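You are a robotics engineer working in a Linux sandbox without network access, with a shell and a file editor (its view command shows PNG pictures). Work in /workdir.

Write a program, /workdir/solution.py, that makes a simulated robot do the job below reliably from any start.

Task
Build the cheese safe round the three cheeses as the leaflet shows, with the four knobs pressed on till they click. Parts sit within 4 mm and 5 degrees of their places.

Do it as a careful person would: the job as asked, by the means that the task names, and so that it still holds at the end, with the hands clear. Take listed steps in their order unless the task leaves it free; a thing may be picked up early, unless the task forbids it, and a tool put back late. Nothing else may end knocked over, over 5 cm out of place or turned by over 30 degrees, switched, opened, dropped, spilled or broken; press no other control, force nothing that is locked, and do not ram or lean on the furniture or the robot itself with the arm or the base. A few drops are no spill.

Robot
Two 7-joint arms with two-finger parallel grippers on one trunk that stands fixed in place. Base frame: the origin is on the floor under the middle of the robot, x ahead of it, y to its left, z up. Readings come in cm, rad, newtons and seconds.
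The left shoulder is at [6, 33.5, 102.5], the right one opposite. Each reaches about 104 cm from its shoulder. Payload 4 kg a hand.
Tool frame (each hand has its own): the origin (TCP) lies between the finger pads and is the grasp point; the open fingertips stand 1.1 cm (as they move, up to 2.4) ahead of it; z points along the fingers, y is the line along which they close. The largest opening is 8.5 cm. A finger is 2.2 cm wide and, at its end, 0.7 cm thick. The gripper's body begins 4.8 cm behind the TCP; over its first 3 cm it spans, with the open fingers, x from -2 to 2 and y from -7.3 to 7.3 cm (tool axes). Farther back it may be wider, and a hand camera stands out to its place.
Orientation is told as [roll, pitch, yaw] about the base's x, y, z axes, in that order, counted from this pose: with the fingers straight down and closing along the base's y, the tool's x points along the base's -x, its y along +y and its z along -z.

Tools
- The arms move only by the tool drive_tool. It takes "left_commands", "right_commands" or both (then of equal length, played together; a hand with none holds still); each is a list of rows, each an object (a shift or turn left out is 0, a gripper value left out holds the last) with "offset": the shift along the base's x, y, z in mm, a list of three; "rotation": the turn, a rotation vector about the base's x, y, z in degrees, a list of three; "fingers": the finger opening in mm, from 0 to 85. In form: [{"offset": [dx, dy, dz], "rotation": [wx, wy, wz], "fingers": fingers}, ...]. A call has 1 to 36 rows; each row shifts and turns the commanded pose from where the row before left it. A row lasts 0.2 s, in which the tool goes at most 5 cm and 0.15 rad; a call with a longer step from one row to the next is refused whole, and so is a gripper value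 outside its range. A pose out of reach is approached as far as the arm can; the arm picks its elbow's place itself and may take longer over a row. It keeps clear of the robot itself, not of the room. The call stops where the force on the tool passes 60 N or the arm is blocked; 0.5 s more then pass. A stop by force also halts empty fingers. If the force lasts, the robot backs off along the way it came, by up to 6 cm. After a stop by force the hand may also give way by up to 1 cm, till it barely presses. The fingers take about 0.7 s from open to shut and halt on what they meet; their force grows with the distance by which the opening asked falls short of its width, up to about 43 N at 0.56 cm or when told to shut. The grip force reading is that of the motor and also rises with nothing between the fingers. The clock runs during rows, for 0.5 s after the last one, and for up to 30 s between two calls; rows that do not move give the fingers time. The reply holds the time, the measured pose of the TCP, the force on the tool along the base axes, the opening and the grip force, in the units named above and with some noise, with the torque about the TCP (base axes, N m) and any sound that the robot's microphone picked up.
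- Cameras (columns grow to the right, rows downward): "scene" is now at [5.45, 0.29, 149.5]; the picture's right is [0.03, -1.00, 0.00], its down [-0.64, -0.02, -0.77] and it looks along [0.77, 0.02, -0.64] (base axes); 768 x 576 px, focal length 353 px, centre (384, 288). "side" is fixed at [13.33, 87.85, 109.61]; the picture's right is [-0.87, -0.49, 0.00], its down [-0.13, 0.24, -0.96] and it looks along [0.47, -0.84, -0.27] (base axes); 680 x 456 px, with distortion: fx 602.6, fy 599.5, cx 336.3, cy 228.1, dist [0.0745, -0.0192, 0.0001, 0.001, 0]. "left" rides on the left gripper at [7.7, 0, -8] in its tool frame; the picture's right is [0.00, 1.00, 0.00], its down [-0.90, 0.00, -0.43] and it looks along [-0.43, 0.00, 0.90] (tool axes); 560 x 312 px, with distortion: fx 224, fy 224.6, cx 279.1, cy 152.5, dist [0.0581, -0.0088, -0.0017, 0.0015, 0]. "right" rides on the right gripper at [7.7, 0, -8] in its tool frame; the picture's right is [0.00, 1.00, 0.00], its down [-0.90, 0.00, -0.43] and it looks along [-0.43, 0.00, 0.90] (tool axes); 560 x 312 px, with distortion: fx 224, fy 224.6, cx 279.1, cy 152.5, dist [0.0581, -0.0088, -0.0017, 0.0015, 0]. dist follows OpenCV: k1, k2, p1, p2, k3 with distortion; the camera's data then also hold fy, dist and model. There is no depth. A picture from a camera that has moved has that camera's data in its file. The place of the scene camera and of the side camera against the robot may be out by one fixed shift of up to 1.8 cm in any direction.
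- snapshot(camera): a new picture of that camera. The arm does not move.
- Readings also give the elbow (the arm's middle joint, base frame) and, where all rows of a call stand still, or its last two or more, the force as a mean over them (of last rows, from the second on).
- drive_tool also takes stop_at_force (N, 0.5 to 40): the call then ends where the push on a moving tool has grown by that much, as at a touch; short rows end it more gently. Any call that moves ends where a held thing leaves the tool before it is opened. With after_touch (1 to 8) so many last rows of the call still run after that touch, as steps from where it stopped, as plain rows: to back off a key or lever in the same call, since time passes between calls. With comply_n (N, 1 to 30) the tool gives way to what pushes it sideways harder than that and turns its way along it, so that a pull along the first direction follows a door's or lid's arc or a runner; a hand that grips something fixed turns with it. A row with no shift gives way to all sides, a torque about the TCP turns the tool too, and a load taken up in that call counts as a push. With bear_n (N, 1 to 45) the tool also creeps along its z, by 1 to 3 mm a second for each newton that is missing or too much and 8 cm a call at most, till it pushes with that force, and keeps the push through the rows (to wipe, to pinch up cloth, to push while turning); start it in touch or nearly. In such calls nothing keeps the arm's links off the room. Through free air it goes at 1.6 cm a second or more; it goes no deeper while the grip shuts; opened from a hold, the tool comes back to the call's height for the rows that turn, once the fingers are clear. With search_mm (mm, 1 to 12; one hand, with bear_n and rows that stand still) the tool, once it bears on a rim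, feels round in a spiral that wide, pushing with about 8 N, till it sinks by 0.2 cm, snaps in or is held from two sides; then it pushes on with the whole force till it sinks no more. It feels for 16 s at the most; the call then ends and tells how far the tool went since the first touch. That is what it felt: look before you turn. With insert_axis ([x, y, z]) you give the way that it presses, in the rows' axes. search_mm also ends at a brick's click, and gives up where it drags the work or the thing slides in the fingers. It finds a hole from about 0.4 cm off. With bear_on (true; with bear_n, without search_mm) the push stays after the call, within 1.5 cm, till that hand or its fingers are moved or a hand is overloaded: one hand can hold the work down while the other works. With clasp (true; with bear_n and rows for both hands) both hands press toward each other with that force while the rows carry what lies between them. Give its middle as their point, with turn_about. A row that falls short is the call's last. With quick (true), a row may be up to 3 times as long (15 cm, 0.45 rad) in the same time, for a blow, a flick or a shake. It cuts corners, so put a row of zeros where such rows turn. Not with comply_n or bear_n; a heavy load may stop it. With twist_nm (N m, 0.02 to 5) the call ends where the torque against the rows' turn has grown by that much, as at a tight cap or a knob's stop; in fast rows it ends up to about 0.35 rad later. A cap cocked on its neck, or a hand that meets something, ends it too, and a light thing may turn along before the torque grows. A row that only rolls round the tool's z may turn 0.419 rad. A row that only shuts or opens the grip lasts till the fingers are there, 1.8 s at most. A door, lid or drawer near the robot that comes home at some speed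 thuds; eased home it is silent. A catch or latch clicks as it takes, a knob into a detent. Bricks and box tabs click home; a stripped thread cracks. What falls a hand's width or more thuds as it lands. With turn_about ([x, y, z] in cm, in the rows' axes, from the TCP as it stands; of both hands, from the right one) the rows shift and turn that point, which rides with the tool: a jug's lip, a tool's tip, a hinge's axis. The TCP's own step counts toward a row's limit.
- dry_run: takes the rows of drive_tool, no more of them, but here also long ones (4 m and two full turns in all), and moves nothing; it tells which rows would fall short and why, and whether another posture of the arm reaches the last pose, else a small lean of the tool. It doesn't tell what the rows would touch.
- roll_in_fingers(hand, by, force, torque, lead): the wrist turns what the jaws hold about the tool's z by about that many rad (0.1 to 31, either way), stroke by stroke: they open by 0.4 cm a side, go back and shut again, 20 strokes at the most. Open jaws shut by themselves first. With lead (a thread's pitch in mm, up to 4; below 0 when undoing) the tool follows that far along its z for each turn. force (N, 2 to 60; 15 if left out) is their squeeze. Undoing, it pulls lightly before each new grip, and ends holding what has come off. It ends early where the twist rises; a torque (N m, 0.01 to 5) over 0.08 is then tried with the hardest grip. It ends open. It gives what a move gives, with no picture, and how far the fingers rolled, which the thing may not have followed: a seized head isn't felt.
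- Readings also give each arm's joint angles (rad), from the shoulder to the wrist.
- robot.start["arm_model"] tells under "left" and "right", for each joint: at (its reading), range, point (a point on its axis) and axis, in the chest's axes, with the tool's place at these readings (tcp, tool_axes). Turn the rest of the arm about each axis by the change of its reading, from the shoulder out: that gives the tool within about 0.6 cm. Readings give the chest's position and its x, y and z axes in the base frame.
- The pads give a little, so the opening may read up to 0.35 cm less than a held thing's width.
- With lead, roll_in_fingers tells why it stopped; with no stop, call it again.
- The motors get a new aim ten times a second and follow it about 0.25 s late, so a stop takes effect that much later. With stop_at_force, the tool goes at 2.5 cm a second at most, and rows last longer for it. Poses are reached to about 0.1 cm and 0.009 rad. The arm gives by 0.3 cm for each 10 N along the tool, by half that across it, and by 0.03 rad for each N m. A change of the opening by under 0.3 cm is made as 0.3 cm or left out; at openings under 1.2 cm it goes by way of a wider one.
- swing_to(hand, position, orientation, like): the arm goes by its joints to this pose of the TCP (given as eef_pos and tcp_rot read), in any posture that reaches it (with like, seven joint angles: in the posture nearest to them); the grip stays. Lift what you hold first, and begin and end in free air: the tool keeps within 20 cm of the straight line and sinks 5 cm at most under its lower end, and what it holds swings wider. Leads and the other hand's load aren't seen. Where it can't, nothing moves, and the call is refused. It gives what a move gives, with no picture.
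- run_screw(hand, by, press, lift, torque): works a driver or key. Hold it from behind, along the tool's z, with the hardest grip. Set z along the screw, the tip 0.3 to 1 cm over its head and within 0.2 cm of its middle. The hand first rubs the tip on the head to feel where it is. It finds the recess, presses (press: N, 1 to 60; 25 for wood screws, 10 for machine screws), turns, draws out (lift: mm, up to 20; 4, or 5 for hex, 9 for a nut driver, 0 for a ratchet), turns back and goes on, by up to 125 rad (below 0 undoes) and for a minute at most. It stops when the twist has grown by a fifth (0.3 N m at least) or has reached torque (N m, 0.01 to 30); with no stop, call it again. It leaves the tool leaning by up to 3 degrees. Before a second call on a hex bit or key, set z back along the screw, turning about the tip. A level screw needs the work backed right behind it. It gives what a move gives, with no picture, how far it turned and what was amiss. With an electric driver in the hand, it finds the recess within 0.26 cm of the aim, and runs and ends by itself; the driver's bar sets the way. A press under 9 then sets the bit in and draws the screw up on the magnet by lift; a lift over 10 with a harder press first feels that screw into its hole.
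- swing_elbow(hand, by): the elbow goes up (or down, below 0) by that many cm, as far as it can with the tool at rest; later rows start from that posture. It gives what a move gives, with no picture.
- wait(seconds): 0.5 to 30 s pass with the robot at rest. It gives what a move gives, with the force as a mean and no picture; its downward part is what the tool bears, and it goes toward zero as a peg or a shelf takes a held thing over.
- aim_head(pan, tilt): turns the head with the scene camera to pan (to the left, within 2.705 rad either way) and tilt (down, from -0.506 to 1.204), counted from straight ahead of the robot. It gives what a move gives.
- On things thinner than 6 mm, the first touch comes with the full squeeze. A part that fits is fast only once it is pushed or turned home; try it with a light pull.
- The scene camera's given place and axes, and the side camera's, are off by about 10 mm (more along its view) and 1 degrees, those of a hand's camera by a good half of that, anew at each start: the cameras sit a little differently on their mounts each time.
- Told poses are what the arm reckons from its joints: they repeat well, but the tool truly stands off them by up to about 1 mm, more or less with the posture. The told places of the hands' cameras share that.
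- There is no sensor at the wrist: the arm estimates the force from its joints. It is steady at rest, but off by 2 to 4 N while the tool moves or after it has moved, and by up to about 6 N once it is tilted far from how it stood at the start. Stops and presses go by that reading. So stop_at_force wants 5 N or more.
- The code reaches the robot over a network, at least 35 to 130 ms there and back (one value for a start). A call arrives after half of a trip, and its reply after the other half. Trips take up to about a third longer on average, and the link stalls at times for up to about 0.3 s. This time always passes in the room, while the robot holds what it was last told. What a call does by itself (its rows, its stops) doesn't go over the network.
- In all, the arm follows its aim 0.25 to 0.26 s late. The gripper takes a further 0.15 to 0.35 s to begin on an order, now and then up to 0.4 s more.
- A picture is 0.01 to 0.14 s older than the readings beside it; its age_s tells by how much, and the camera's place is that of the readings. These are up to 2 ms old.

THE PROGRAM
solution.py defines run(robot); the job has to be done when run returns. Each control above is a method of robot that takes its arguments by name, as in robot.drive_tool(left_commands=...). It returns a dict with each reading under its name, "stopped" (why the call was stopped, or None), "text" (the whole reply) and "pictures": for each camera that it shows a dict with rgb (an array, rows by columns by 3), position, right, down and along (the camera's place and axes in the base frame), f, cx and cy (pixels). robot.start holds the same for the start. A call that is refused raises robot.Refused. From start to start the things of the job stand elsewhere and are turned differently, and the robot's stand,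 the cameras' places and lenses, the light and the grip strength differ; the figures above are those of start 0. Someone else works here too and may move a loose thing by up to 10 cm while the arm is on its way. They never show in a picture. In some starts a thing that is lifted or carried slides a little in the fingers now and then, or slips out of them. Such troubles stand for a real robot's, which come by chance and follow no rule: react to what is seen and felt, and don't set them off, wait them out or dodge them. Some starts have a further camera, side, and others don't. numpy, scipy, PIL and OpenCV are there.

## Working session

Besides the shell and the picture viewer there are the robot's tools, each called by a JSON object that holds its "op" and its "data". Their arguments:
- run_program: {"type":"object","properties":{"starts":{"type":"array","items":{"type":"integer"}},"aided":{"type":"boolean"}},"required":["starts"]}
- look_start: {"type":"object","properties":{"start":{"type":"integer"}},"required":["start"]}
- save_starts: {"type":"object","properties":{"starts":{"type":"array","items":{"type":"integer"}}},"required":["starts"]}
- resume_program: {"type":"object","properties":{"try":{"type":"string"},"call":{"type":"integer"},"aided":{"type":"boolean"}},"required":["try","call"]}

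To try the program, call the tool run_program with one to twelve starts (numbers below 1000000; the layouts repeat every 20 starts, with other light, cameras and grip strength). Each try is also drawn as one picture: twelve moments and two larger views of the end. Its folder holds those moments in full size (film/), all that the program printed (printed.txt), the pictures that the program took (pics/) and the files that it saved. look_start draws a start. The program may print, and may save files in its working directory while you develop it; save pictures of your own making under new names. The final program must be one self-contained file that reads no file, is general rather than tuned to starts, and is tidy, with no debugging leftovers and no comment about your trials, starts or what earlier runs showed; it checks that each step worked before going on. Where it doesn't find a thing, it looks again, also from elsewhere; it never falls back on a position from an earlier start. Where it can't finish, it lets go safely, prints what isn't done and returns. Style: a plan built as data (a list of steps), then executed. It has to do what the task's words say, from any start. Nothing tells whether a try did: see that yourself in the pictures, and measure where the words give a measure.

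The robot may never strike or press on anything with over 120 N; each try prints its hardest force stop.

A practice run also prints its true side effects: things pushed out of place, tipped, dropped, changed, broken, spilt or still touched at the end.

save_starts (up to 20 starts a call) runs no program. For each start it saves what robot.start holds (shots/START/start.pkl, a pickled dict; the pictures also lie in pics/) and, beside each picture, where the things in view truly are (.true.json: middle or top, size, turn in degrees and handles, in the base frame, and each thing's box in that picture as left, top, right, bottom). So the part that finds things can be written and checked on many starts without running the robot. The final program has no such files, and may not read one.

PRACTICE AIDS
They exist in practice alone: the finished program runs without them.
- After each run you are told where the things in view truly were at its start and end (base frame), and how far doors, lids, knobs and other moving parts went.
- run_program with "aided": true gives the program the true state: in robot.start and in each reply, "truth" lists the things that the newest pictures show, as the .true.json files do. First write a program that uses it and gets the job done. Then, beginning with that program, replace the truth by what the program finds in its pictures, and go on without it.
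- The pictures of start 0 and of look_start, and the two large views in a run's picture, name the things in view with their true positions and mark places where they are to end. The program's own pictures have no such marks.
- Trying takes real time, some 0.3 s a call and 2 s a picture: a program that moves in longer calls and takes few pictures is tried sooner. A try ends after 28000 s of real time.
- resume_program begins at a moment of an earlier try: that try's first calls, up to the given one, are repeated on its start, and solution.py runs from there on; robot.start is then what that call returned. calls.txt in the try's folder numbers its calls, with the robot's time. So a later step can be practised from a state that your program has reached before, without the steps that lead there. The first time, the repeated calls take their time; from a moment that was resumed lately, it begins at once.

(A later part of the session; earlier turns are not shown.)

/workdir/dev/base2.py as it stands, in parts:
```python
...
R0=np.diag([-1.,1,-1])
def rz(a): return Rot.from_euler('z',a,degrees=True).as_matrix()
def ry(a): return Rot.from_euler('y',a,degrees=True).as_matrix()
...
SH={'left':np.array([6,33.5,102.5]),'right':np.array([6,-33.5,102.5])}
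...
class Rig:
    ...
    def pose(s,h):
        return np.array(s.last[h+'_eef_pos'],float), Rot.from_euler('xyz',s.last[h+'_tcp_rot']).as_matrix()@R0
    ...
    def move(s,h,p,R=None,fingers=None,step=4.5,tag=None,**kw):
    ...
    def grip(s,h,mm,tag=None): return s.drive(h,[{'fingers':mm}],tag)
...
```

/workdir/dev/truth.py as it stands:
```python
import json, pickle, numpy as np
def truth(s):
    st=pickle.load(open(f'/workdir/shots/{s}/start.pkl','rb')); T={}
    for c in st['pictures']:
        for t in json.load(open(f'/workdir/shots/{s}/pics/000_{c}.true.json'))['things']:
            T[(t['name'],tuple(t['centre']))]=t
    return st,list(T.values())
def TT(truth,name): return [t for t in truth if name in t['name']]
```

View /workdir/view/a.png

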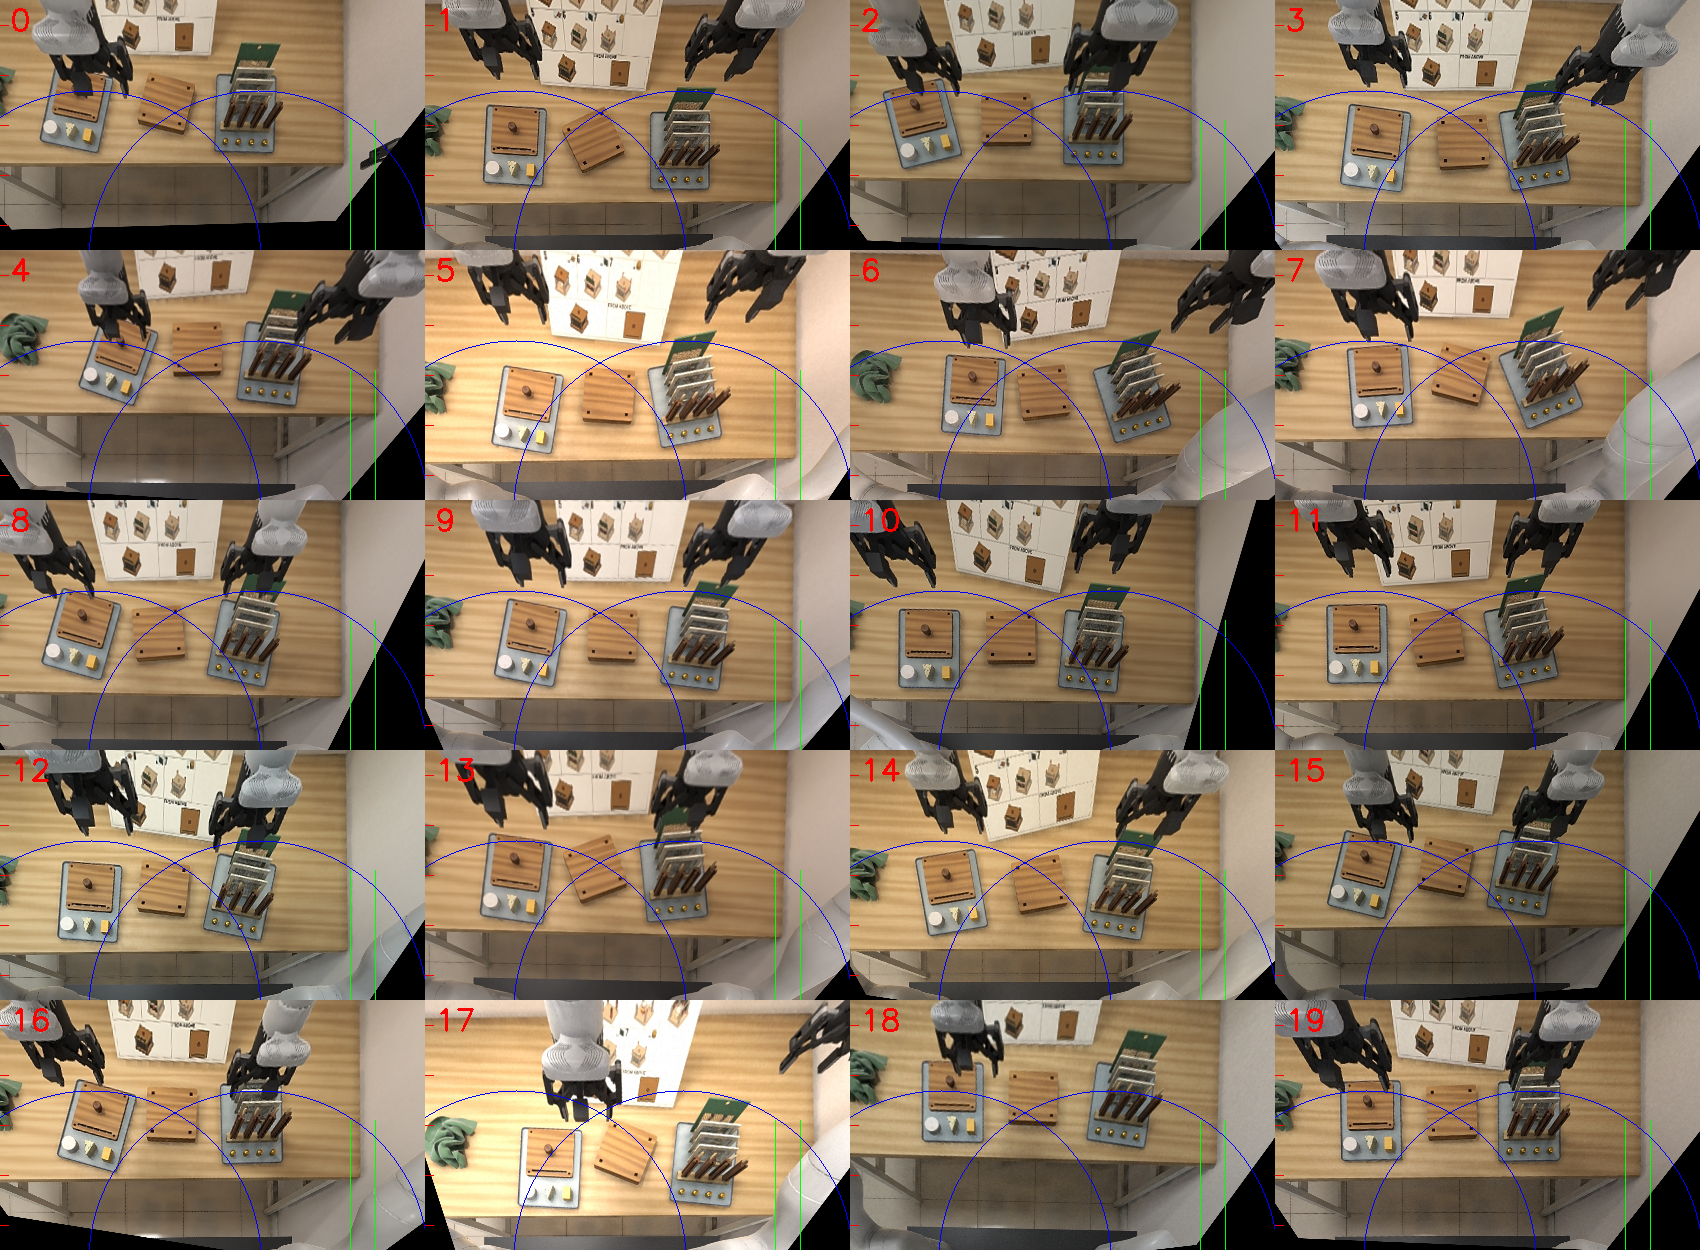

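```bash
cd /workdir
cat > dev/reach.py <<'E'
import sys; sys.path.insert(0,'dev')
from truth import *; from base2 import *
def need(h,pts):
    best=None
    for lean in (0,5,-5,10,-10,15,-15,20,-20,25,-25,30,-30,40,-40):
        d=max(np.linalg.norm(np.array(p)-30.95*(rz(y)@ry(lean)@R0)[:,2]-SH[h]) for p,y in pts)
        if d<71.5: return abs(lean)
    return 99
for s in range(20):
    st,T=truth(s); f=TT(T,'floor')[0]; a=f['yaw']+90; F=rz(a)
    posts=sorted(TT(T,'post'),key=lambda t:-t['centre'][1]); b=posts[0]['yaw']+90
    d=TT(T,'door')[0]; n=rz(b)[:,0]; roof=TT(T,'roof')[0]['centre']; pan=max(TT(T,'panel'),key=lambda t:t['centre'][0])['centre']
    o=[]
    for pull in (0,7,11):
        c=np.array(f['centre']); c[2]=0; c=c-F[:,0]*min(pull,max(0,c[0]-46))
        P=lambda x,y,z:c+F@[x,y,z]
        o.append((round(np.linalg.norm((c-SH['right'])[:2])),need('right',[(P(7.2,7.2,93),a-90),(P(0,0,101),a-90)]),need('right',[(P(7.2,0,98),a-90)]),need('right',[(P(0,7.2,98),a)]),min(need('right',[(P(7.7,7.7,94),a+k)]) for k in (0,45)),need('left',[(P(2.4,-3.4,93),a)]),need('left',[(P(0,0,96),a-30)])))
    print(s,o,'door plane %.1f'%(n@(np.array(d['centre'])-SH['right'])),'panel3',need('right',[(pan[:2]+[87],b-90)]),'roof',need('left',[(roof[:2]+[82],0)]))
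E
python3 dev/reach.py
```

```text
0 [(71, 40, 30, 30, 30, 10, 5), (67, 25, 15, 20, 20, 0, 0), (64, 15, 10, 15, 15, 0, 0)] door plane 70.6 panel3 0 roof 0
1 [(60, 5, 5, 0, 5, 0, 0), (53, 0, 0, 0, 0, 0, 0), (52, 0, 0, 0, 0, 0, 0)] door plane 56.7 panel3 0 roof 0
2 [(68, 40, 30, 15, 25, 0, 0), (63, 15, 10, 5, 10, 0, 0), (59, 5, 0, 0, 5, 0, 0)] door plane 67.6 panel3 0 roof 0
3 [(54, 0, 0, 0, 0, 0, 0), (48, 0, 0, 0, 0, 0, 0), (48, 0, 0, 0, 0, 0, 0)] door plane 57.2 panel3 0 roof 0
4 [(69, 99, 99, 15, 25, 25, 15), (62, 15, 15, 0, 10, 15, 5), (58, 0, 0, 0, 5, 5, 0)] door plane 70.3 panel3 0 roof 0
5 [(54, 0, 0, 0, 0, 0, 0), (52, 0, 0, 0, 0, 0, 0), (52, 0, 0, 0, 0, 0, 0)] door plane 52.7 panel3 0 roof 0
6 [(53, 0, 0, 0, 0, 0, 0), (47, 0, 0, 0, 0, 0, 0), (47, 0, 0, 0, 0, 0, 0)] door plane 53.2 panel3 0 roof 0
7 [(60, 5, 0, 0, 10, 5, 0), (55, 0, 0, 0, 0, 0, 0), (52, 0, 0, 0, 0, 0, 0)] door plane 58.2 panel3 0 roof 0
8 [(64, 25, 20, 5, 15, 0, 0), (58, 5, 0, 0, 5, 0, 0), (55, 0, 0, 0, 0, 0, 0)] door plane 59.7 panel3 0 roof 0
9 [(56, 0, 0, 0, 0, 0, 0), (50, 0, 0, 0, 0, 0, 0), (49, 0, 0, 0, 0, 0, 0)] door plane 56.7 panel3 0 roof 0
10 [(62, 15, 5, 5, 10, 0, 0), (56, 0, 0, 0, 0, 0, 0), (56, 0, 0, 0, 0, 0, 0)] door plane 55.4 panel3 0 roof 0
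11 [(61, 10, 5, 0, 10, 0, 0), (55, 0, 0, 0, 0, 0, 0), (55, 0, 0, 0, 0, 0, 0)] door plane 57.9 panel3 0 roof 0
12 [(62, 10, 5, 5, 10, 0, 0), (57, 0, 0, 0, 5, 0, 0), (57, 0, 0, 0, 0, 0, 0)] door plane 54.9 panel3 0 roof 0
13 [(62, 15, 30, 0, 10, 0, 0), (55, 0, 0, 0, 0, 0, 0), (51, 0, 0, 0, 0, 0, 0)] door plane 62.2 panel3 0 roof 0
14 [(56, 0, 0, 0, 0, 0, 0), (49, 0, 0, 0, 0, 0, 0), (48, 0, 0, 0, 0, 0, 0)] door plane 56.6 panel3 0 roof 0
15 [(67, 25, 20, 20, 20, 0, 0), (62, 15, 5, 5, 10, 0, 0), (60, 5, 0, 0, 10, 0, 0)] door plane 64.6 panel3 0 roof 0
16 [(67, 30, 25, 15, 20, 5, 0), (61, 10, 5, 0, 10, 0, 0), (58, 0, 0, 0, 5, 0, 0)] door plane 67.2 panel3 0 roof 0
17 [(49, 0, 0, 0, 0, 0, 0), (47, 0, 0, 0, 0, 0, 0), (47, 0, 0, 0, 0, 0, 0)] door plane 51.4 panel3 0 roof 0
18 [(68, 99, 99, 15, 25, 15, 10), (62, 15, 10, 0, 10, 5, 0), (59, 5, 0, 0, 5, 0, 0)] door plane 73.1 panel3 0 roof 0
19 [(67, 40, 40, 10, 20, 10, 0), (61, 10, 5, 0, 10, 0, 0), (57, 0, 0, 0, 0, 0, 0)] door plane 67.4 panel3 0 roof 0
```

```bash
cd /workdir
cat > dev/e6.py <<'E'
def run(robot):
    g=Rig(robot)
    import builtins
    global print
    out=builtins.print
    T0=robot.start['truth']; prev=[np.array(t['centre']) for t in T0]; names=[t['name'] for t in T0]
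    state={'skip':None}
    def cur(): return g.last['truth']
    def watch(tag):
        T=cur()
        for i,t in enumerate(T):
            c=np.array(t['centre'])
            if i!=state['skip'] and np.linalg.norm(c-prev[i])>0.4: out('  MOVED',tag,g.last['clock'],names[i],i,prev[i],c,t['yaw'],t['tilt'])
            prev[i]=c
    print=lambda *a,**k:None
    g.move('right',[45,-25,102],rz(-90)@R0); watch('init')
    g.move('left',[45,25,102],rz(-30)@R0); watch('init')
    for i,t0 in enumerate(T0):
        n=t0['name']
        if 'floor' in n: continue
        h='left' if any(k in n for k in('camem','wedge','gouda','roof')) else 'right'
        dz,op,dy={'post':(4.0,40,0),'panel':(5.7,25,0),'door':(7.4,30,0),'camembert':(1.6,72,-90),'wedge':(1.4,70,-90),'block':(1.7,45,-90),'roof':(2.7,50,0),'knob':(1.8,40,0)}[n.split()[-1]]
        if 'door' in n and t0['centre'][0]>70: continue
        b=t0['yaw']+dy
        if 'post' in n and abs(b)<45: b-=90
        if 'block' in n: b+=60*0+90; b=b if b<-5 else b
        R=rz(b)@R0
        state['skip']=None
        p=np.array(cur()[i]['centre'])
        g.move(h,[p[0],p[1],94],R,fingers=op); watch('hover '+n)
        p=np.array(cur()[i]['centre'])
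        g.move(h,[p[0],p[1],p[2]+dz+5],R); watch('near '+n)
        p=np.array(cur()[i]['centre']); G=p+[0,0,dz]
        g.move(h,G,R,step=1.5); watch('at '+n)
        r=g.grip(h,0); watch('grip '+n); w=r[h+'_width']; gf=r[h+'_grip_force']
        state['skip']=i
        def off():
            q,Q=g.pose(h); t=cur()[i]; return (Q.T@(np.array(t['centre'])-q)).round(1).tolist(),t['yaw'],t['tilt'],g.last[h+'_width']
        o=[off()]
        top=[G[0]-1,G[1],min(G[2]+14,98)]
        g.move(h,G+[0,0,3],R,step=1); o.append(off())
        for q in (top,[48,-5 if h=='right' else 5,100],top,G+[0,0,3]):
            r=g.move(h,q,R); o.append(off()); watch('carry '+n)
            if r['stopped'] or 'sound' in r['text'] or 'heard' in r['text']: out('   ',r['stopped'],[l for l in r['text'].split('\n') if 'sound' in l or 'heard' in l])
        d=max(np.linalg.norm(np.array(a[0])-o[0][0]) for a in o)
        if d>0.25 or i in(1,5,8,9,10,11,12,13): out(i,n,w,gf,o if d>0.25 else o[0])
        if d<1: g.move(h,G+[0,0,.1],R,step=.5,stop_at_force=10)
        g.grip(h,op); g.move(h,g.pose(h)[0]*[1,1,0]+[0,0,94],R); watch('left '+n)
        if 'roof' in n: g.move(h,[45,30,100],R)
        if 'door' in n: g.move(h,[45,-30,100],R)
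E
cat dev/base2.py dev/e6.py > solution.py
```

```text
(no output)
```

{"op": "run_program", "data": {"starts": [1,3,5,6], "aided": true}}

```text
start 1: the program ran to its end; ended at 252 s after 188 calls; force stops 0; side effects: none; picture: runs/010_start1/film.png
truly, at the start (base frame, cm): cheese safe floor middle [53.8, 2.2, 75.3], turned -65.0 degrees; grooved post middle [44.3, -24.8, 81.4], turned -91.0 degrees; grooved post middle [44.3, -30.0, 81.4], turned -1.0 degrees; grooved post middle [44.2, -35.2, 81.4], turned -91.0 degrees; grooved post middle [44.2, -40.4, 81.4], turned -1.0 degrees; gauze panel middle [50.4, -32.7, 79.3], turned -91.0 degrees; gauze panel middle [54.4, -32.7, 79.3], turned -91.0 degrees; gauze panel middle [58.4, -32.7, 79.3], turned -91.0 degrees; sliding gauze door middle [62.7, -32.8, 81.1], turned -91.0 degrees; small camembert middle [42.5, 41.6, 75.7], turned -4.0 degrees; blue cheese wedge middle [42.0, 33.8, 76.0], turned -4.0 degrees; waxed gouda block middle [41.5, 26.9, 75.7], turned -4.0 degrees; cheese safe roof middle [57.7, 33.3, 76.5], turned -94.0 degrees; brass knob middle [38.1, -24.7, 75.4], turned -91.0 degrees; brass knob middle [38.1, -29.9, 75.4], turned -91.0 degrees; brass knob middle [38.0, -35.1, 75.4], turned -91.0 degrees
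truly, at the end (base frame, cm): cheese safe floor middle [53.8, 2.2, 75.3], turned -65.0 degrees; grooved post middle [45.2, -24.2, 81.4], turned -90.0 degrees; grooved post middle [45.2, -30.0, 81.4], turned -1.0 degrees; grooved post middle [45.2, -35.2, 81.4], turned -91.0 degrees; grooved post middle [44.2, -40.4, 81.4], turned -1.0 degrees; gauze panel middle [50.0, -32.7, 79.3], turned -91.0 degrees; gauze panel middle [54.4, -32.7, 79.3], turned -91.0 degrees; gauze panel middle [58.2, -32.9, 79.3], turned -91.0 degrees; sliding gauze door middle [70.2, -33.0, 74.9], turned -91.0 degrees; small camembert middle [42.5, 41.6, 75.7], turned -4.0 degrees; blue cheese wedge middle [42.0, 33.8, 76.0], turned -4.0 degrees; waxed gouda block middle [41.5, 26.9, 75.7], turned -4.0 degrees; cheese safe roof middle [57.7, 33.3, 76.5], turned -94.0 degrees; brass knob middle [38.2, -24.7, 75.4], turned -90.0 degrees; brass knob middle [38.2, -29.9, 75.4], turned -91.0 degrees; brass knob middle [38.0, -35.2, 75.4], turned -90.0 degrees
1 grooved post 2.2 23.9 ([0.0, -0.0, 4.0], -91.0, 0, 2.2)
  MOVED carry grooved post 28.6 grooved post 1 [ 44.3 -24.7  81.4] [ 45.2 -24.3  81.4] -90.0 10
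  MOVED carry grooved post 44.5 grooved post 2 [ 44.3 -30.1  81.4] [ 45.2 -30.1  81.4] -1.0 8
  MOVED carry grooved post 62.8 grooved post 3 [ 44.2 -35.2  81.4] [ 45.1 -35.2  81.4] -91.0 8
5 gauze panel 0.49 21.6 ([-0.0, -0.0, 5.7], -91.0, 1, 0.49)
8 sliding gauze door 0.57 20.8 ([-0.1, -0.2, 7.4], -91.0, 3, 0.57)
  MOVED hover small camembert 147.9 sliding gauze door 8 [ 70.1 -32.9  76.6] [ 70.2 -33.   74.9] -91.0 95
9 small camembert 0.0 17.1 [([6.6, 1.7, 20.4], -4.0, 0, 0.0), ([6.3, 1.6, 20.1], -4.0, 0, 0.0), ([6.3, 1.8, 20.0], -4.0, 0, 0.0), ([6.5, 1.7, 19.9], -4.0, 0, 0.0), ([6.5, 1.8, 19.8], -4.0, 0, 0.0), ([6.4, 1.8, 19.4], -4.0, 0, 0.0)]
10 blue cheese wedge 0.0 19.7 [([-0.5, -0.8, 17.0], -4.0, 0, 0.0), ([-0.4, -0.6, 16.5], -4.0, 0, 0.0), ([-0.5, -0.5, 16.5], -4.0, 0, 0.0), ([-0.3, -0.4, 16.5], -4.0, 0, 0.0), ([-0.2, -0.2, 16.4], -4.0, 0, 0.0), ([-0.1, -0.2, 15.9], -4.0, 0, 0.0)]
11 waxed gouda block 0.0 19.4 [([-6.5, -1.6, 16.0], -4.0, 0, 0.0), ([-6.5, -1.6, 16.0], -4.0, 0, 0.0), ([-6.4, -1.7, 16.0], -4.0, 0, 0.0), ([-6.4, -1.5, 16.0], -4.0, 0, 0.0), ([-6.3, -1.3, 16.0], -4.0, 0, 0.0), ([-6.2, -1.3, 15.9], -4.0, 0, 0.0)]
12 cheese safe roof 0.0 19.4 [([-2.3, 15.8, 15.7], -94.0, 0, 0.0), ([-2.2, 15.7, 15.6], -94.0, 0, 0.0), ([-2.2, 15.7, 15.6], -94.0, 0, 0.0), ([-2.0, 15.8, 15.6], -94.0, 0, 0.0), ([-2.0, 15.7, 15.6], -94.0, 0, 0.0), ([-1.8, 15.5, 15.6], -94.0, 0, 0.0)]
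13 brass knob 2.09 23.4 ([0.0, -0.0, 1.8], -91.0, 0, 2.09)

start 3: the program ran to its end; ended at 259 s after 186 calls; force stops 0; side effects: none; picture: runs/010_start3/film.png
truly, at the start (base frame, cm): cheese safe floor middle [52.3, -6.6, 75.3], turned -86.0 degrees; grooved post middle [44.6, -28.3, 81.4], turned -79.0 degrees; grooved post middle [45.6, -33.4, 81.4], turned 11.0 degrees; grooved post middle [46.5, -38.6, 81.4], turned -79.0 degrees; grooved post middle [47.5, -43.7, 81.4], turned 11.0 degrees; gauze panel middle [52.0, -34.9, 79.3], turned -79.0 degrees; gauze panel middle [56.0, -34.1, 79.3], turned -79.0 degrees; gauze panel middle [59.9, -33.4, 79.3], turned -79.0 degrees; sliding gauze door middle [64.1, -32.6, 81.1], turned -79.0 degrees; small camembert middle [40.4, 35.5, 75.7], turned -7.0 degrees; blue cheese wedge middle [39.5, 27.7, 76.0], turned -7.0 degrees; waxed gouda block middle [38.7, 20.9, 75.7], turned -7.0 degrees; cheese safe roof middle [55.1, 26.4, 76.5], turned -97.0 degrees; brass knob middle [38.5, -29.5, 75.4], turned -79.0 degrees; brass knob middle [39.5, -34.6, 75.4], turned -79.0 degrees; brass knob middle [40.4, -39.7, 75.4], turned -79.0 degrees
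truly, at the end (base frame, cm): cheese safe floor middle [52.3, -6.6, 75.3], turned -86.0 degrees; grooved post middle [45.4, -27.3, 81.4], turned -78.0 degrees; grooved post middle [46.7, -34.1, 81.4], turned 11.0 degrees; grooved post middle [49.5, -55.3, 76.7], turned 100.0 degrees; grooved post middle [48.3, -48.5, 76.2], turned 10.0 degrees; gauze panel middle [51.9, -35.0, 79.3], turned -79.0 degrees; gauze panel middle [56.1, -34.2, 79.3], turned -79.0 degrees; gauze panel middle [59.6, -33.3, 79.3], turned -79.0 degrees; sliding gauze door middle [61.0, -33.2, 81.6], turned -79.0 degrees; small camembert middle [40.4, 35.5, 75.7], turned -7.0 degrees; blue cheese wedge middle [39.5, 27.7, 76.0], turned -7.0 degrees; waxed gouda block middle [38.7, 20.9, 75.7], turned -7.0 degrees; cheese safe roof middle [55.1, 26.4, 76.5], turned -97.0 degrees; brass knob middle [38.7, -29.5, 75.4], turned -79.0 degrees; brass knob middle [39.6, -34.5, 75.4], turned -79.0 degrees; brass knob middle [40.6, -39.7, 75.4], turned -92.0 degrees
grooved post 67.2 grooved post 2 [ 45.5 -32.5  81.4] [ 45.7 -33.8  81.5] 11.0 3
  MOVED carry grooved post 67.2 grooved post 3 [ 46.1 -41.7  93.8] [47.6 -2.5 95.5] -79.0 5
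  MOVED carry grooved post 70.3 grooved post 2 [ 45.7 -33.8  81.5] [ 45.8 -34.4  81.4] 11.0 8
  MOVED carry grooved post 70.3 grooved post 3 [47.6 -2.5 95.5] [ 45.8 -40.6  93.8] -79.0 28
  MOVED carry grooved post 71.5 grooved post 3 [ 45.8 -40.6  93.8] [ 46.9 -40.8  84.1] -79.0 27
4 grooved post 2.19 37.2 [([0.1, 0.0, 4.0], 11.0, 9, 2.19), ([0.0, 0.1, 3.9], 11.0, 9, 2.19), ([0.1, 0.1, 3.9], 11.0, 9, 2.19), ([0.1, 0.1, 3.9], 11.0, 7, 2.19), ([0.8, 0.0, 3.7], 11.0, 30, 2.19), ([0.8, 0.0, 3.7], 11.0, 30, 2.19)]
  MOVED left grooved post 76.7 grooved post 3 [ 46.9 -40.8  84.1] [ 49.5 -55.2  76.7] 100.0 105
5 gauze panel 0.48 34.3 [([0.0, 0.1, 5.6], -79.0, 0, 0.48), ([0.0, 0.0, 5.7], -79.0, 0, 0.48), ([0.0, 0.0, 5.6], -79.0, 0, 0.48), ([0.0, 0.1, 6.1], -79.0, 0, 0.48), ([0.0, 0.0, 6.0], -79.0, 1, 0.48), ([0.0, 0.0, 6.1], -79.0, 0, 0.48)]
8 sliding gauze door 0.53 34.4 ([0.0, -0.0, 7.5], -79.0, 2, 0.53)
  MOVED left sliding gauze door 150.3 gauze panel 7 [ 60.  -33.2  79.3] [ 59.6 -33.3  79.3] -79.0 6
9 small camembert 0.0 28.4 [([3.5, -0.4, 18.8], -7.0, 0, 0.0), ([3.4, -0.3, 18.2], -7.0, 0, 0.0), ([3.3, -0.2, 18.1], -7.0, 0, 0.0), ([3.6, -0.2, 18.1], -7.0, 0, 0.0), ([3.6, -0.1, 18.1], -7.0, 0, 0.0), ([3.4, -0.0, 17.6], -7.0, 0, 0.0)]
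10 blue cheese wedge 0.0 29.7 [([-2.5, -0.8, 12.6], -7.0, 0, 0.0), ([-2.2, -0.5, 11.7], -7.0, 0, 0.0), ([-1.9, -0.3, 12.1], -7.0, 0, 0.0), ([-1.7, -0.2, 12.1], -7.0, 0, 0.0), ([-1.5, -0.0, 12.4], -7.0, 0, 0.0), ([-1.2, 0.1, 11.4], -7.0, 0, 0.0)]
11 waxed gouda block 0.0 22.6 [([-7.8, -0.2, 12.0], -7.0, 0, 0.0), ([-7.7, -0.1, 12.0], -7.0, 0, 0.0), ([-7.7, -0.1, 12.0], -7.0, 0, 0.0), ([-7.6, 0.1, 12.0], -7.0, 0, 0.0), ([-7.5, 0.2, 12.0], -7.0, 0, 0.0), ([-7.5, 0.2, 11.9], -7.0, 0, 0.0)]
12 cheese safe roof 0.0 29.3 [([-0.7, 16.1, 11.7], -97.0, 0, 0.0), ([-0.7, 16.0, 11.7], -97.0, 0, 0.0), ([-0.7, 15.7, 11.8], -97.0, 0, 0.0), ([-0.3, 15.9, 11.9], -97.0, 0, 0.0), ([-0.2, 15.7, 12.0], -97.0, 0, 0.0), ([-0.2, 15.6, 11.9], -97.0, 0, 0.0)]
  MOVED near brass knob 205.6 grooved post 1 [ 44.6 -27.4  81.4] [ 45.4 -27.3  81.4] -79.0 11
13 brass knob 2.07 36.5 ([0.2, 0.0, 1.9], -80.0, 0, 2.07)
  MOVED near brass knob 222.9 grooved post 2 [ 45.9 -34.3  81.4] [ 46.4 -34.2  81.4] 11.0 10
  MOVED at brass knob 224.3 grooved post 2 [ 46.4 -34.2  81.4] [ 46.9 -34.1  81.4] 11.0 13

start 5: the program ran to its end; ended at 250 s after 186 calls; force stops 1, the hardest at 60 N; side effects: none; picture: runs/010_start5/film.png
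truly, at the start (base frame, cm): cheese safe floor middle [48.5, -1.0, 75.3], turned -94.0 degrees; grooved post middle [39.1, -23.6, 81.4], turned -80.0 degrees; grooved post middle [40.0, -28.8, 81.4], turned 10.0 degrees; grooved post middle [40.9, -33.9, 81.4], turned -80.0 degrees; grooved post middle [41.8, -39.0, 81.4], turned 10.0 degrees; gauze panel middle [46.5, -30.3, 79.3], turned -80.0 degrees; gauze panel middle [50.4, -29.6, 79.3], turned -80.0 degrees; gauze panel middle [54.3, -28.9, 79.3], turned -80.0 degrees; sliding gauze door middle [58.6, -28.1, 81.1], turned -80.0 degrees; small camembert middle [35.4, 39.6, 75.7], turned -10.0 degrees; blue cheese wedge middle [34.0, 31.9, 76.0], turned -10.0 degrees; waxed gouda block middle [32.8, 25.1, 75.7], turned -10.0 degrees; cheese safe roof middle [49.5, 29.7, 76.5], turned -100.0 degrees; brass knob middle [33.0, -24.7, 75.4], turned -80.0 degrees; brass knob middle [33.9, -29.8, 75.4], turned -80.0 degrees; brass knob middle [34.8, -35.0, 75.4], turned -80.0 degrees
truly, at the end (base frame, cm): cheese safe floor middle [48.5, -1.0, 75.3], turned -94.0 degrees; grooved post middle [39.8, -22.6, 81.4], turned -79.0 degrees; grooved post middle [40.9, -28.7, 81.4], turned 10.0 degrees; grooved post middle [41.6, -32.9, 81.4], turned -79.0 degrees; grooved post middle [41.8, -38.9, 81.4], turned 10.0 degrees; gauze panel middle [46.1, -30.4, 79.3], turned -80.0 degrees; gauze panel middle [50.4, -29.6, 79.3], turned -80.0 degrees; gauze panel middle [54.1, -28.9, 79.3], turned -80.0 degrees; sliding gauze door middle [58.8, -28.1, 82.9], turned -80.0 degrees; small camembert middle [35.4, 39.6, 75.7], turned -10.0 degrees; blue cheese wedge middle [34.0, 31.9, 76.0], turned -10.0 degrees; waxed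 gouda block middle [32.8, 25.1, 75.7], turned -10.0 degrees; cheese safe roof middle [49.5, 29.7, 76.5], turned -100.0 degrees; brass knob middle [33.1, -24.7, 75.4], turned -80.0 degrees; brass knob middle [33.9, -29.8, 75.4], turned -80.0 degrees; brass knob middle [34.8, -34.9, 75.4], turned -80.0 degrees
1 grooved post 2.2 42.9 ([0.0, 0.1, 3.9], -80.0, 0, 2.2)
  MOVED carry grooved post 32.0 grooved post 1 [ 39.2 -23.6  81.4] [ 39.  -22.7  81.4] -80.0 8
  MOVED carry grooved post 65.8 grooved post 3 [ 40.9 -33.9  81.4] [ 41.1 -34.8  81.4] -80.0 8
  MOVED carry grooved post 68.8 grooved post 3 [ 41.1 -34.8  81.4] [ 40.8 -33.   81.4] -80.0 8
5 gauze panel 0.48 39.9 ([-0.0, 0.1, 5.7], -80.0, 0, 0.48)
8 sliding gauze door 0.52 39.4 ([-0.1, -0.0, 7.4], -80.0, 1, 0.52)
9 small camembert 0.0 30.7 [([5.0, -1.7, 19.2], -10.0, 0, 0.0), ([4.9, -1.5, 18.2], -10.0, 0, 0.0), ([4.9, -1.3, 18.1], -10.0, 0, 0.0), ([4.9, -1.5, 18.1], -10.0, 0, 0.0), ([4.8, -1.3, 18.1], -10.0, 0, 0.0), ([4.8, -1.3, 17.6], -10.0, 0, 0.0)]
10 blue cheese wedge 0.0 34.5 [([-1.0, -1.1, 9.9], -10.0, 0, 0.0), ([-0.7, -0.7, 9.0], -10.0, 0, 0.0), ([-0.2, 0.3, 12.2], -10.0, 0, 0.0), ([-0.1, 0.3, 12.2], -10.0, 0, 0.0), ([0.1, 0.7, 13.3], -10.0, 0, 0.0), ([0.2, 0.6, 11.1], -10.0, 0, 0.0)]
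11 waxed gouda block 0.0 34.5 [([-6.3, 0.9, 13.5], -10.0, 0, 0.0), ([-6.2, 0.8, 13.5], -10.0, 0, 0.0), ([-6.2, 0.9, 13.5], -10.0, 0, 0.0), ([-6.1, 1.0, 13.5], -10.0, 0, 0.0), ([-6.0, 1.1, 13.6], -10.0, 0, 0.0), ([-6.0, 1.2, 13.5], -10.0, 0, 0.0)]
12 cheese safe roof 0.0 34.8 [([2.3, 16.0, 13.0], -100.0, 0, 0.0), ([2.3, 16.0, 12.9], -100.0, 0, 0.0), ([2.3, 15.8, 13.0], -100.0, 0, 0.0), ([2.6, 15.8, 13.0], -100.0, 0, 0.0), ([2.6, 15.7, 13.1], -100.0, 0, 0.0), ([2.6, 15.5, 13.0], -100.0, 0, 0.0)]
  MOVED at brass knob 200.2 grooved post 1 [ 39.4 -22.7  81.4] [ 40.  -22.6  81.4] -79.0 13
13 brass knob 2.08 42.8 ([0.0, 0.0, 1.9], -80.0, 0, 2.08)
  MOVED near brass knob 216.9 grooved post 2 [ 40.  -28.8  81.4] [ 40.9 -28.6  81.4] 10.0 9
  MOVED near brass knob 234.0 grooved post 3 [ 40.8 -33.   81.4] [ 41.3 -32.9  81.4] -79.0 10
  MOVED at brass knob 235.4 grooved post 3 [ 41.3 -32.9  81.4] [ 41.8 -32.8  81.4] -79.0 13

start 6: the program ran to its end; ended at 282 s after 192 calls; force stops 1, the hardest at 81 N; side effects: none; picture: runs/010_start6/film.png
truly, at the start (base frame, cm): cheese safe floor middle [52.8, -7.8, 75.3], turned -82.0 degrees; grooved post middle [44.0, -37.9, 81.4], turned -72.0 degrees; grooved post middle [45.6, -42.8, 81.4], turned 18.0 degrees; grooved post middle [47.2, -47.8, 81.4], turned -72.0 degrees; grooved post middle [48.7, -52.7, 81.4], turned 18.0 degrees; gauze panel middle [52.2, -43.4, 79.3], turned -72.0 degrees; gauze panel middle [56.0, -42.2, 79.3], turned -72.0 degrees; gauze panel middle [59.8, -41.0, 79.3], turned -72.0 degrees; sliding gauze door middle [63.9, -39.7, 81.1], turned -72.0 degrees; small camembert middle [42.0, 27.9, 75.7], turned -3.0 degrees; blue cheese wedge middle [41.5, 20.1, 76.0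], turned -3.0 degrees; waxed gouda block middle [41.1, 13.2, 75.7], turned -3.0 degrees; cheese safe roof middle [57.2, 19.7, 76.5], turned -93.0 degrees; brass knob middle [38.1, -39.8, 75.4], turned -72.0 degrees; brass knob middle [39.7, -44.7, 75.4], turned -72.0 degrees; brass knob middle [41.2, -49.7, 75.4], turned -72.0 degrees
truly, at the end (base frame, cm): cheese safe floor middle [52.8, -7.8, 75.3], turned -82.0 degrees; grooved post middle [44.9, -37.5, 81.4], turned -72.0 degrees; grooved post middle [50.2, -46.9, 75.5], turned 15.0 degrees; grooved post middle [48.1, -48.4, 81.4], turned -73.0 degrees; grooved post middle [47.9, -53.0, 81.4], turned 18.0 degrees; gauze panel middle [50.5, -44.1, 80.1], turned -72.0 degrees; gauze panel middle [56.0, -42.1, 79.3], turned -72.0 degrees; gauze panel middle [59.9, -41.0, 79.3], turned -72.0 degrees; sliding gauze door middle [71.0, -37.2, 74.9], turned -72.0 degrees; small camembert middle [42.0, 27.9, 75.7], turned -3.0 degrees; blue cheese wedge middle [41.5, 20.1, 76.0], turned -3.0 degrees; waxed gouda block middle [41.1, 13.2, 75.7], turned -3.0 degrees; cheese safe roof middle [57.2, 19.7, 76.5], turned -93.0 degrees; brass knob middle [38.1, -39.7, 75.4], turned -72.0 degrees; brass knob middle [39.7, -44.7, 75.4], turned -72.0 degrees; brass knob middle [45.7, -53.2, 75.4], turned -61.0 degrees

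  MOVED carry grooved post 62.5 grooved post 2 [ 45.4 -45.   94.4] [ 46.3 -45.1  84.7] 18.0 28
  MOVED left grooved post 67.5 grooved post 2 [ 46.3 -45.1  84.7] [ 46.4 -45.3  81.9] 18.0 29
  MOVED carry grooved post 77.1 grooved post 2 [ 46.4 -45.3  81.9] [ 50.2 -46.9  75.5] 15.0 90
5 gauze panel 0.5 25.6 ([-0.1, -0.1, 5.6], -72.0, 1, 0.5)
  MOVED left gauze panel 109.2 grooved post 3 [ 47.5 -48.6  81.4] [ 46.5 -48.9  81.4] -71.0 12
  MOVED left gauze panel 109.2 grooved post 4 [ 48.8 -52.8  81.4] [ 47.9 -53.1  81.4] 18.0 8
7 gauze panel 0.47 25.2 [([-0.1, 0.0, 5.7], -72.0, 0, 0.47), ([-0.1, 0.0, 6.2], -72.0, 0, 0.47), ([-0.1, -0.0, 6.2], -72.0, 0, 0.47), ([-0.1, 0.0, 6.2], -72.0, 0, 0.47), ([-0.1, -0.0, 6.2], -72.0, 0, 0.47), ([-0.1, -0.1, 6.2], -72.0, 0, 0.47)]
8 sliding gauze door 0.5 25.0 ([0.0, -0.2, 7.4], -72.0, 2, 0.5)
  MOVED hover small camembert 167.2 sliding gauze door 8 [ 69.5 -37.7  79.6] [ 71.  -37.2  74.9] -72.0 95
9 small camembert 0.0 20.4 [([0.6, -0.0, 14.6], -3.0, 0, 0.0), ([0.6, 0.1, 13.7], -3.0, 0, 0.0), ([0.6, 0.1, 13.8], -3.0, 0, 0.0), ([0.8, 0.4, 13.8], -3.0, 0, 0.0), ([0.7, 0.5, 13.9], -3.0, 0, 0.0), ([0.7, 0.5, 12.9], -3.0, 0, 0.0)]
10 blue cheese wedge 0.0 20.7 [([-6.7, 0.4, 12.8], -3.0, 0, 0.0), ([-6.6, 0.5, 12.9], -3.0, 0, 0.0), ([-6.4, 0.8, 12.9], -3.0, 0, 0.0), ([-6.2, 1.0, 12.9], -3.0, 0, 0.0), ([-6.2, 1.3, 12.9], -3.0, 0, 0.0), ([-6.1, 1.3, 12.8], -3.0, 0, 0.0)]
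11 waxed gouda block 0.0 19.9 [([-12.5, 2.0, 14.7], -3.0, 0, 0.0), ([-12.5, 2.1, 14.6], -3.0, 0, 0.0), ([-12.4, 2.2, 14.6], -3.0, 0, 0.0), ([-12.3, 2.3, 14.7], -3.0, 0, 0.0), ([-12.2, 2.5, 14.7], -3.0, 0, 0.0), ([-12.1, 2.5, 14.6], -3.0, 0, 0.0)]
12 cheese safe roof 0.0 21.0 [([-3.6, 17.2, 14.2], -93.0, 0, 0.0), ([-3.5, 17.0, 14.1], -93.0, 0, 0.0), ([-3.5, 16.8, 14.0], -93.0, 0, 0.0), ([-3.2, 16.9, 14.1], -93.0, 0, 0.0), ([-3.1, 16.8, 14.2], -93.0, 0, 0.0), ([-3.0, 16.5, 14.2], -93.0, 0, 0.0)]
  MOVED near brass knob 226.7 grooved post 1 [ 44.  -37.8  81.4] [ 44.8 -37.5  81.4] -72.0 8
13 brass knob 2.09 28.4 ([0.1, -0.0, 1.8], -72.0, 0, 2.09)
  MOVED carry brass knob 271.8 grooved post 3 [ 47.  -48.8  81.4] [ 48.  -48.4  81.4] -73.0 10
  MOVED carry brass knob 271.8 gauze panel 5 [ 49.8 -44.3  79.9] [ 50.4 -44.1  80.1] -72.0 25
15 brass knob 0.0 19.7 [([1.3, -1.2, 8.3], -72.0, 0, 0.0), ([-0.0, -0.1, 4.8], -72.0, 0, 0.0), ([-0.3, 1.0, 15.8], -72.0, 0, 0.0), ([-40.4, -19.8, 24.9], -72.0, 0, 0.0), ([-0.4, 0.7, 15.9], -72.0, 0, 0.0), ([-3.9, 2.6, 4.8], -60.0, 0, 0.0)]
```

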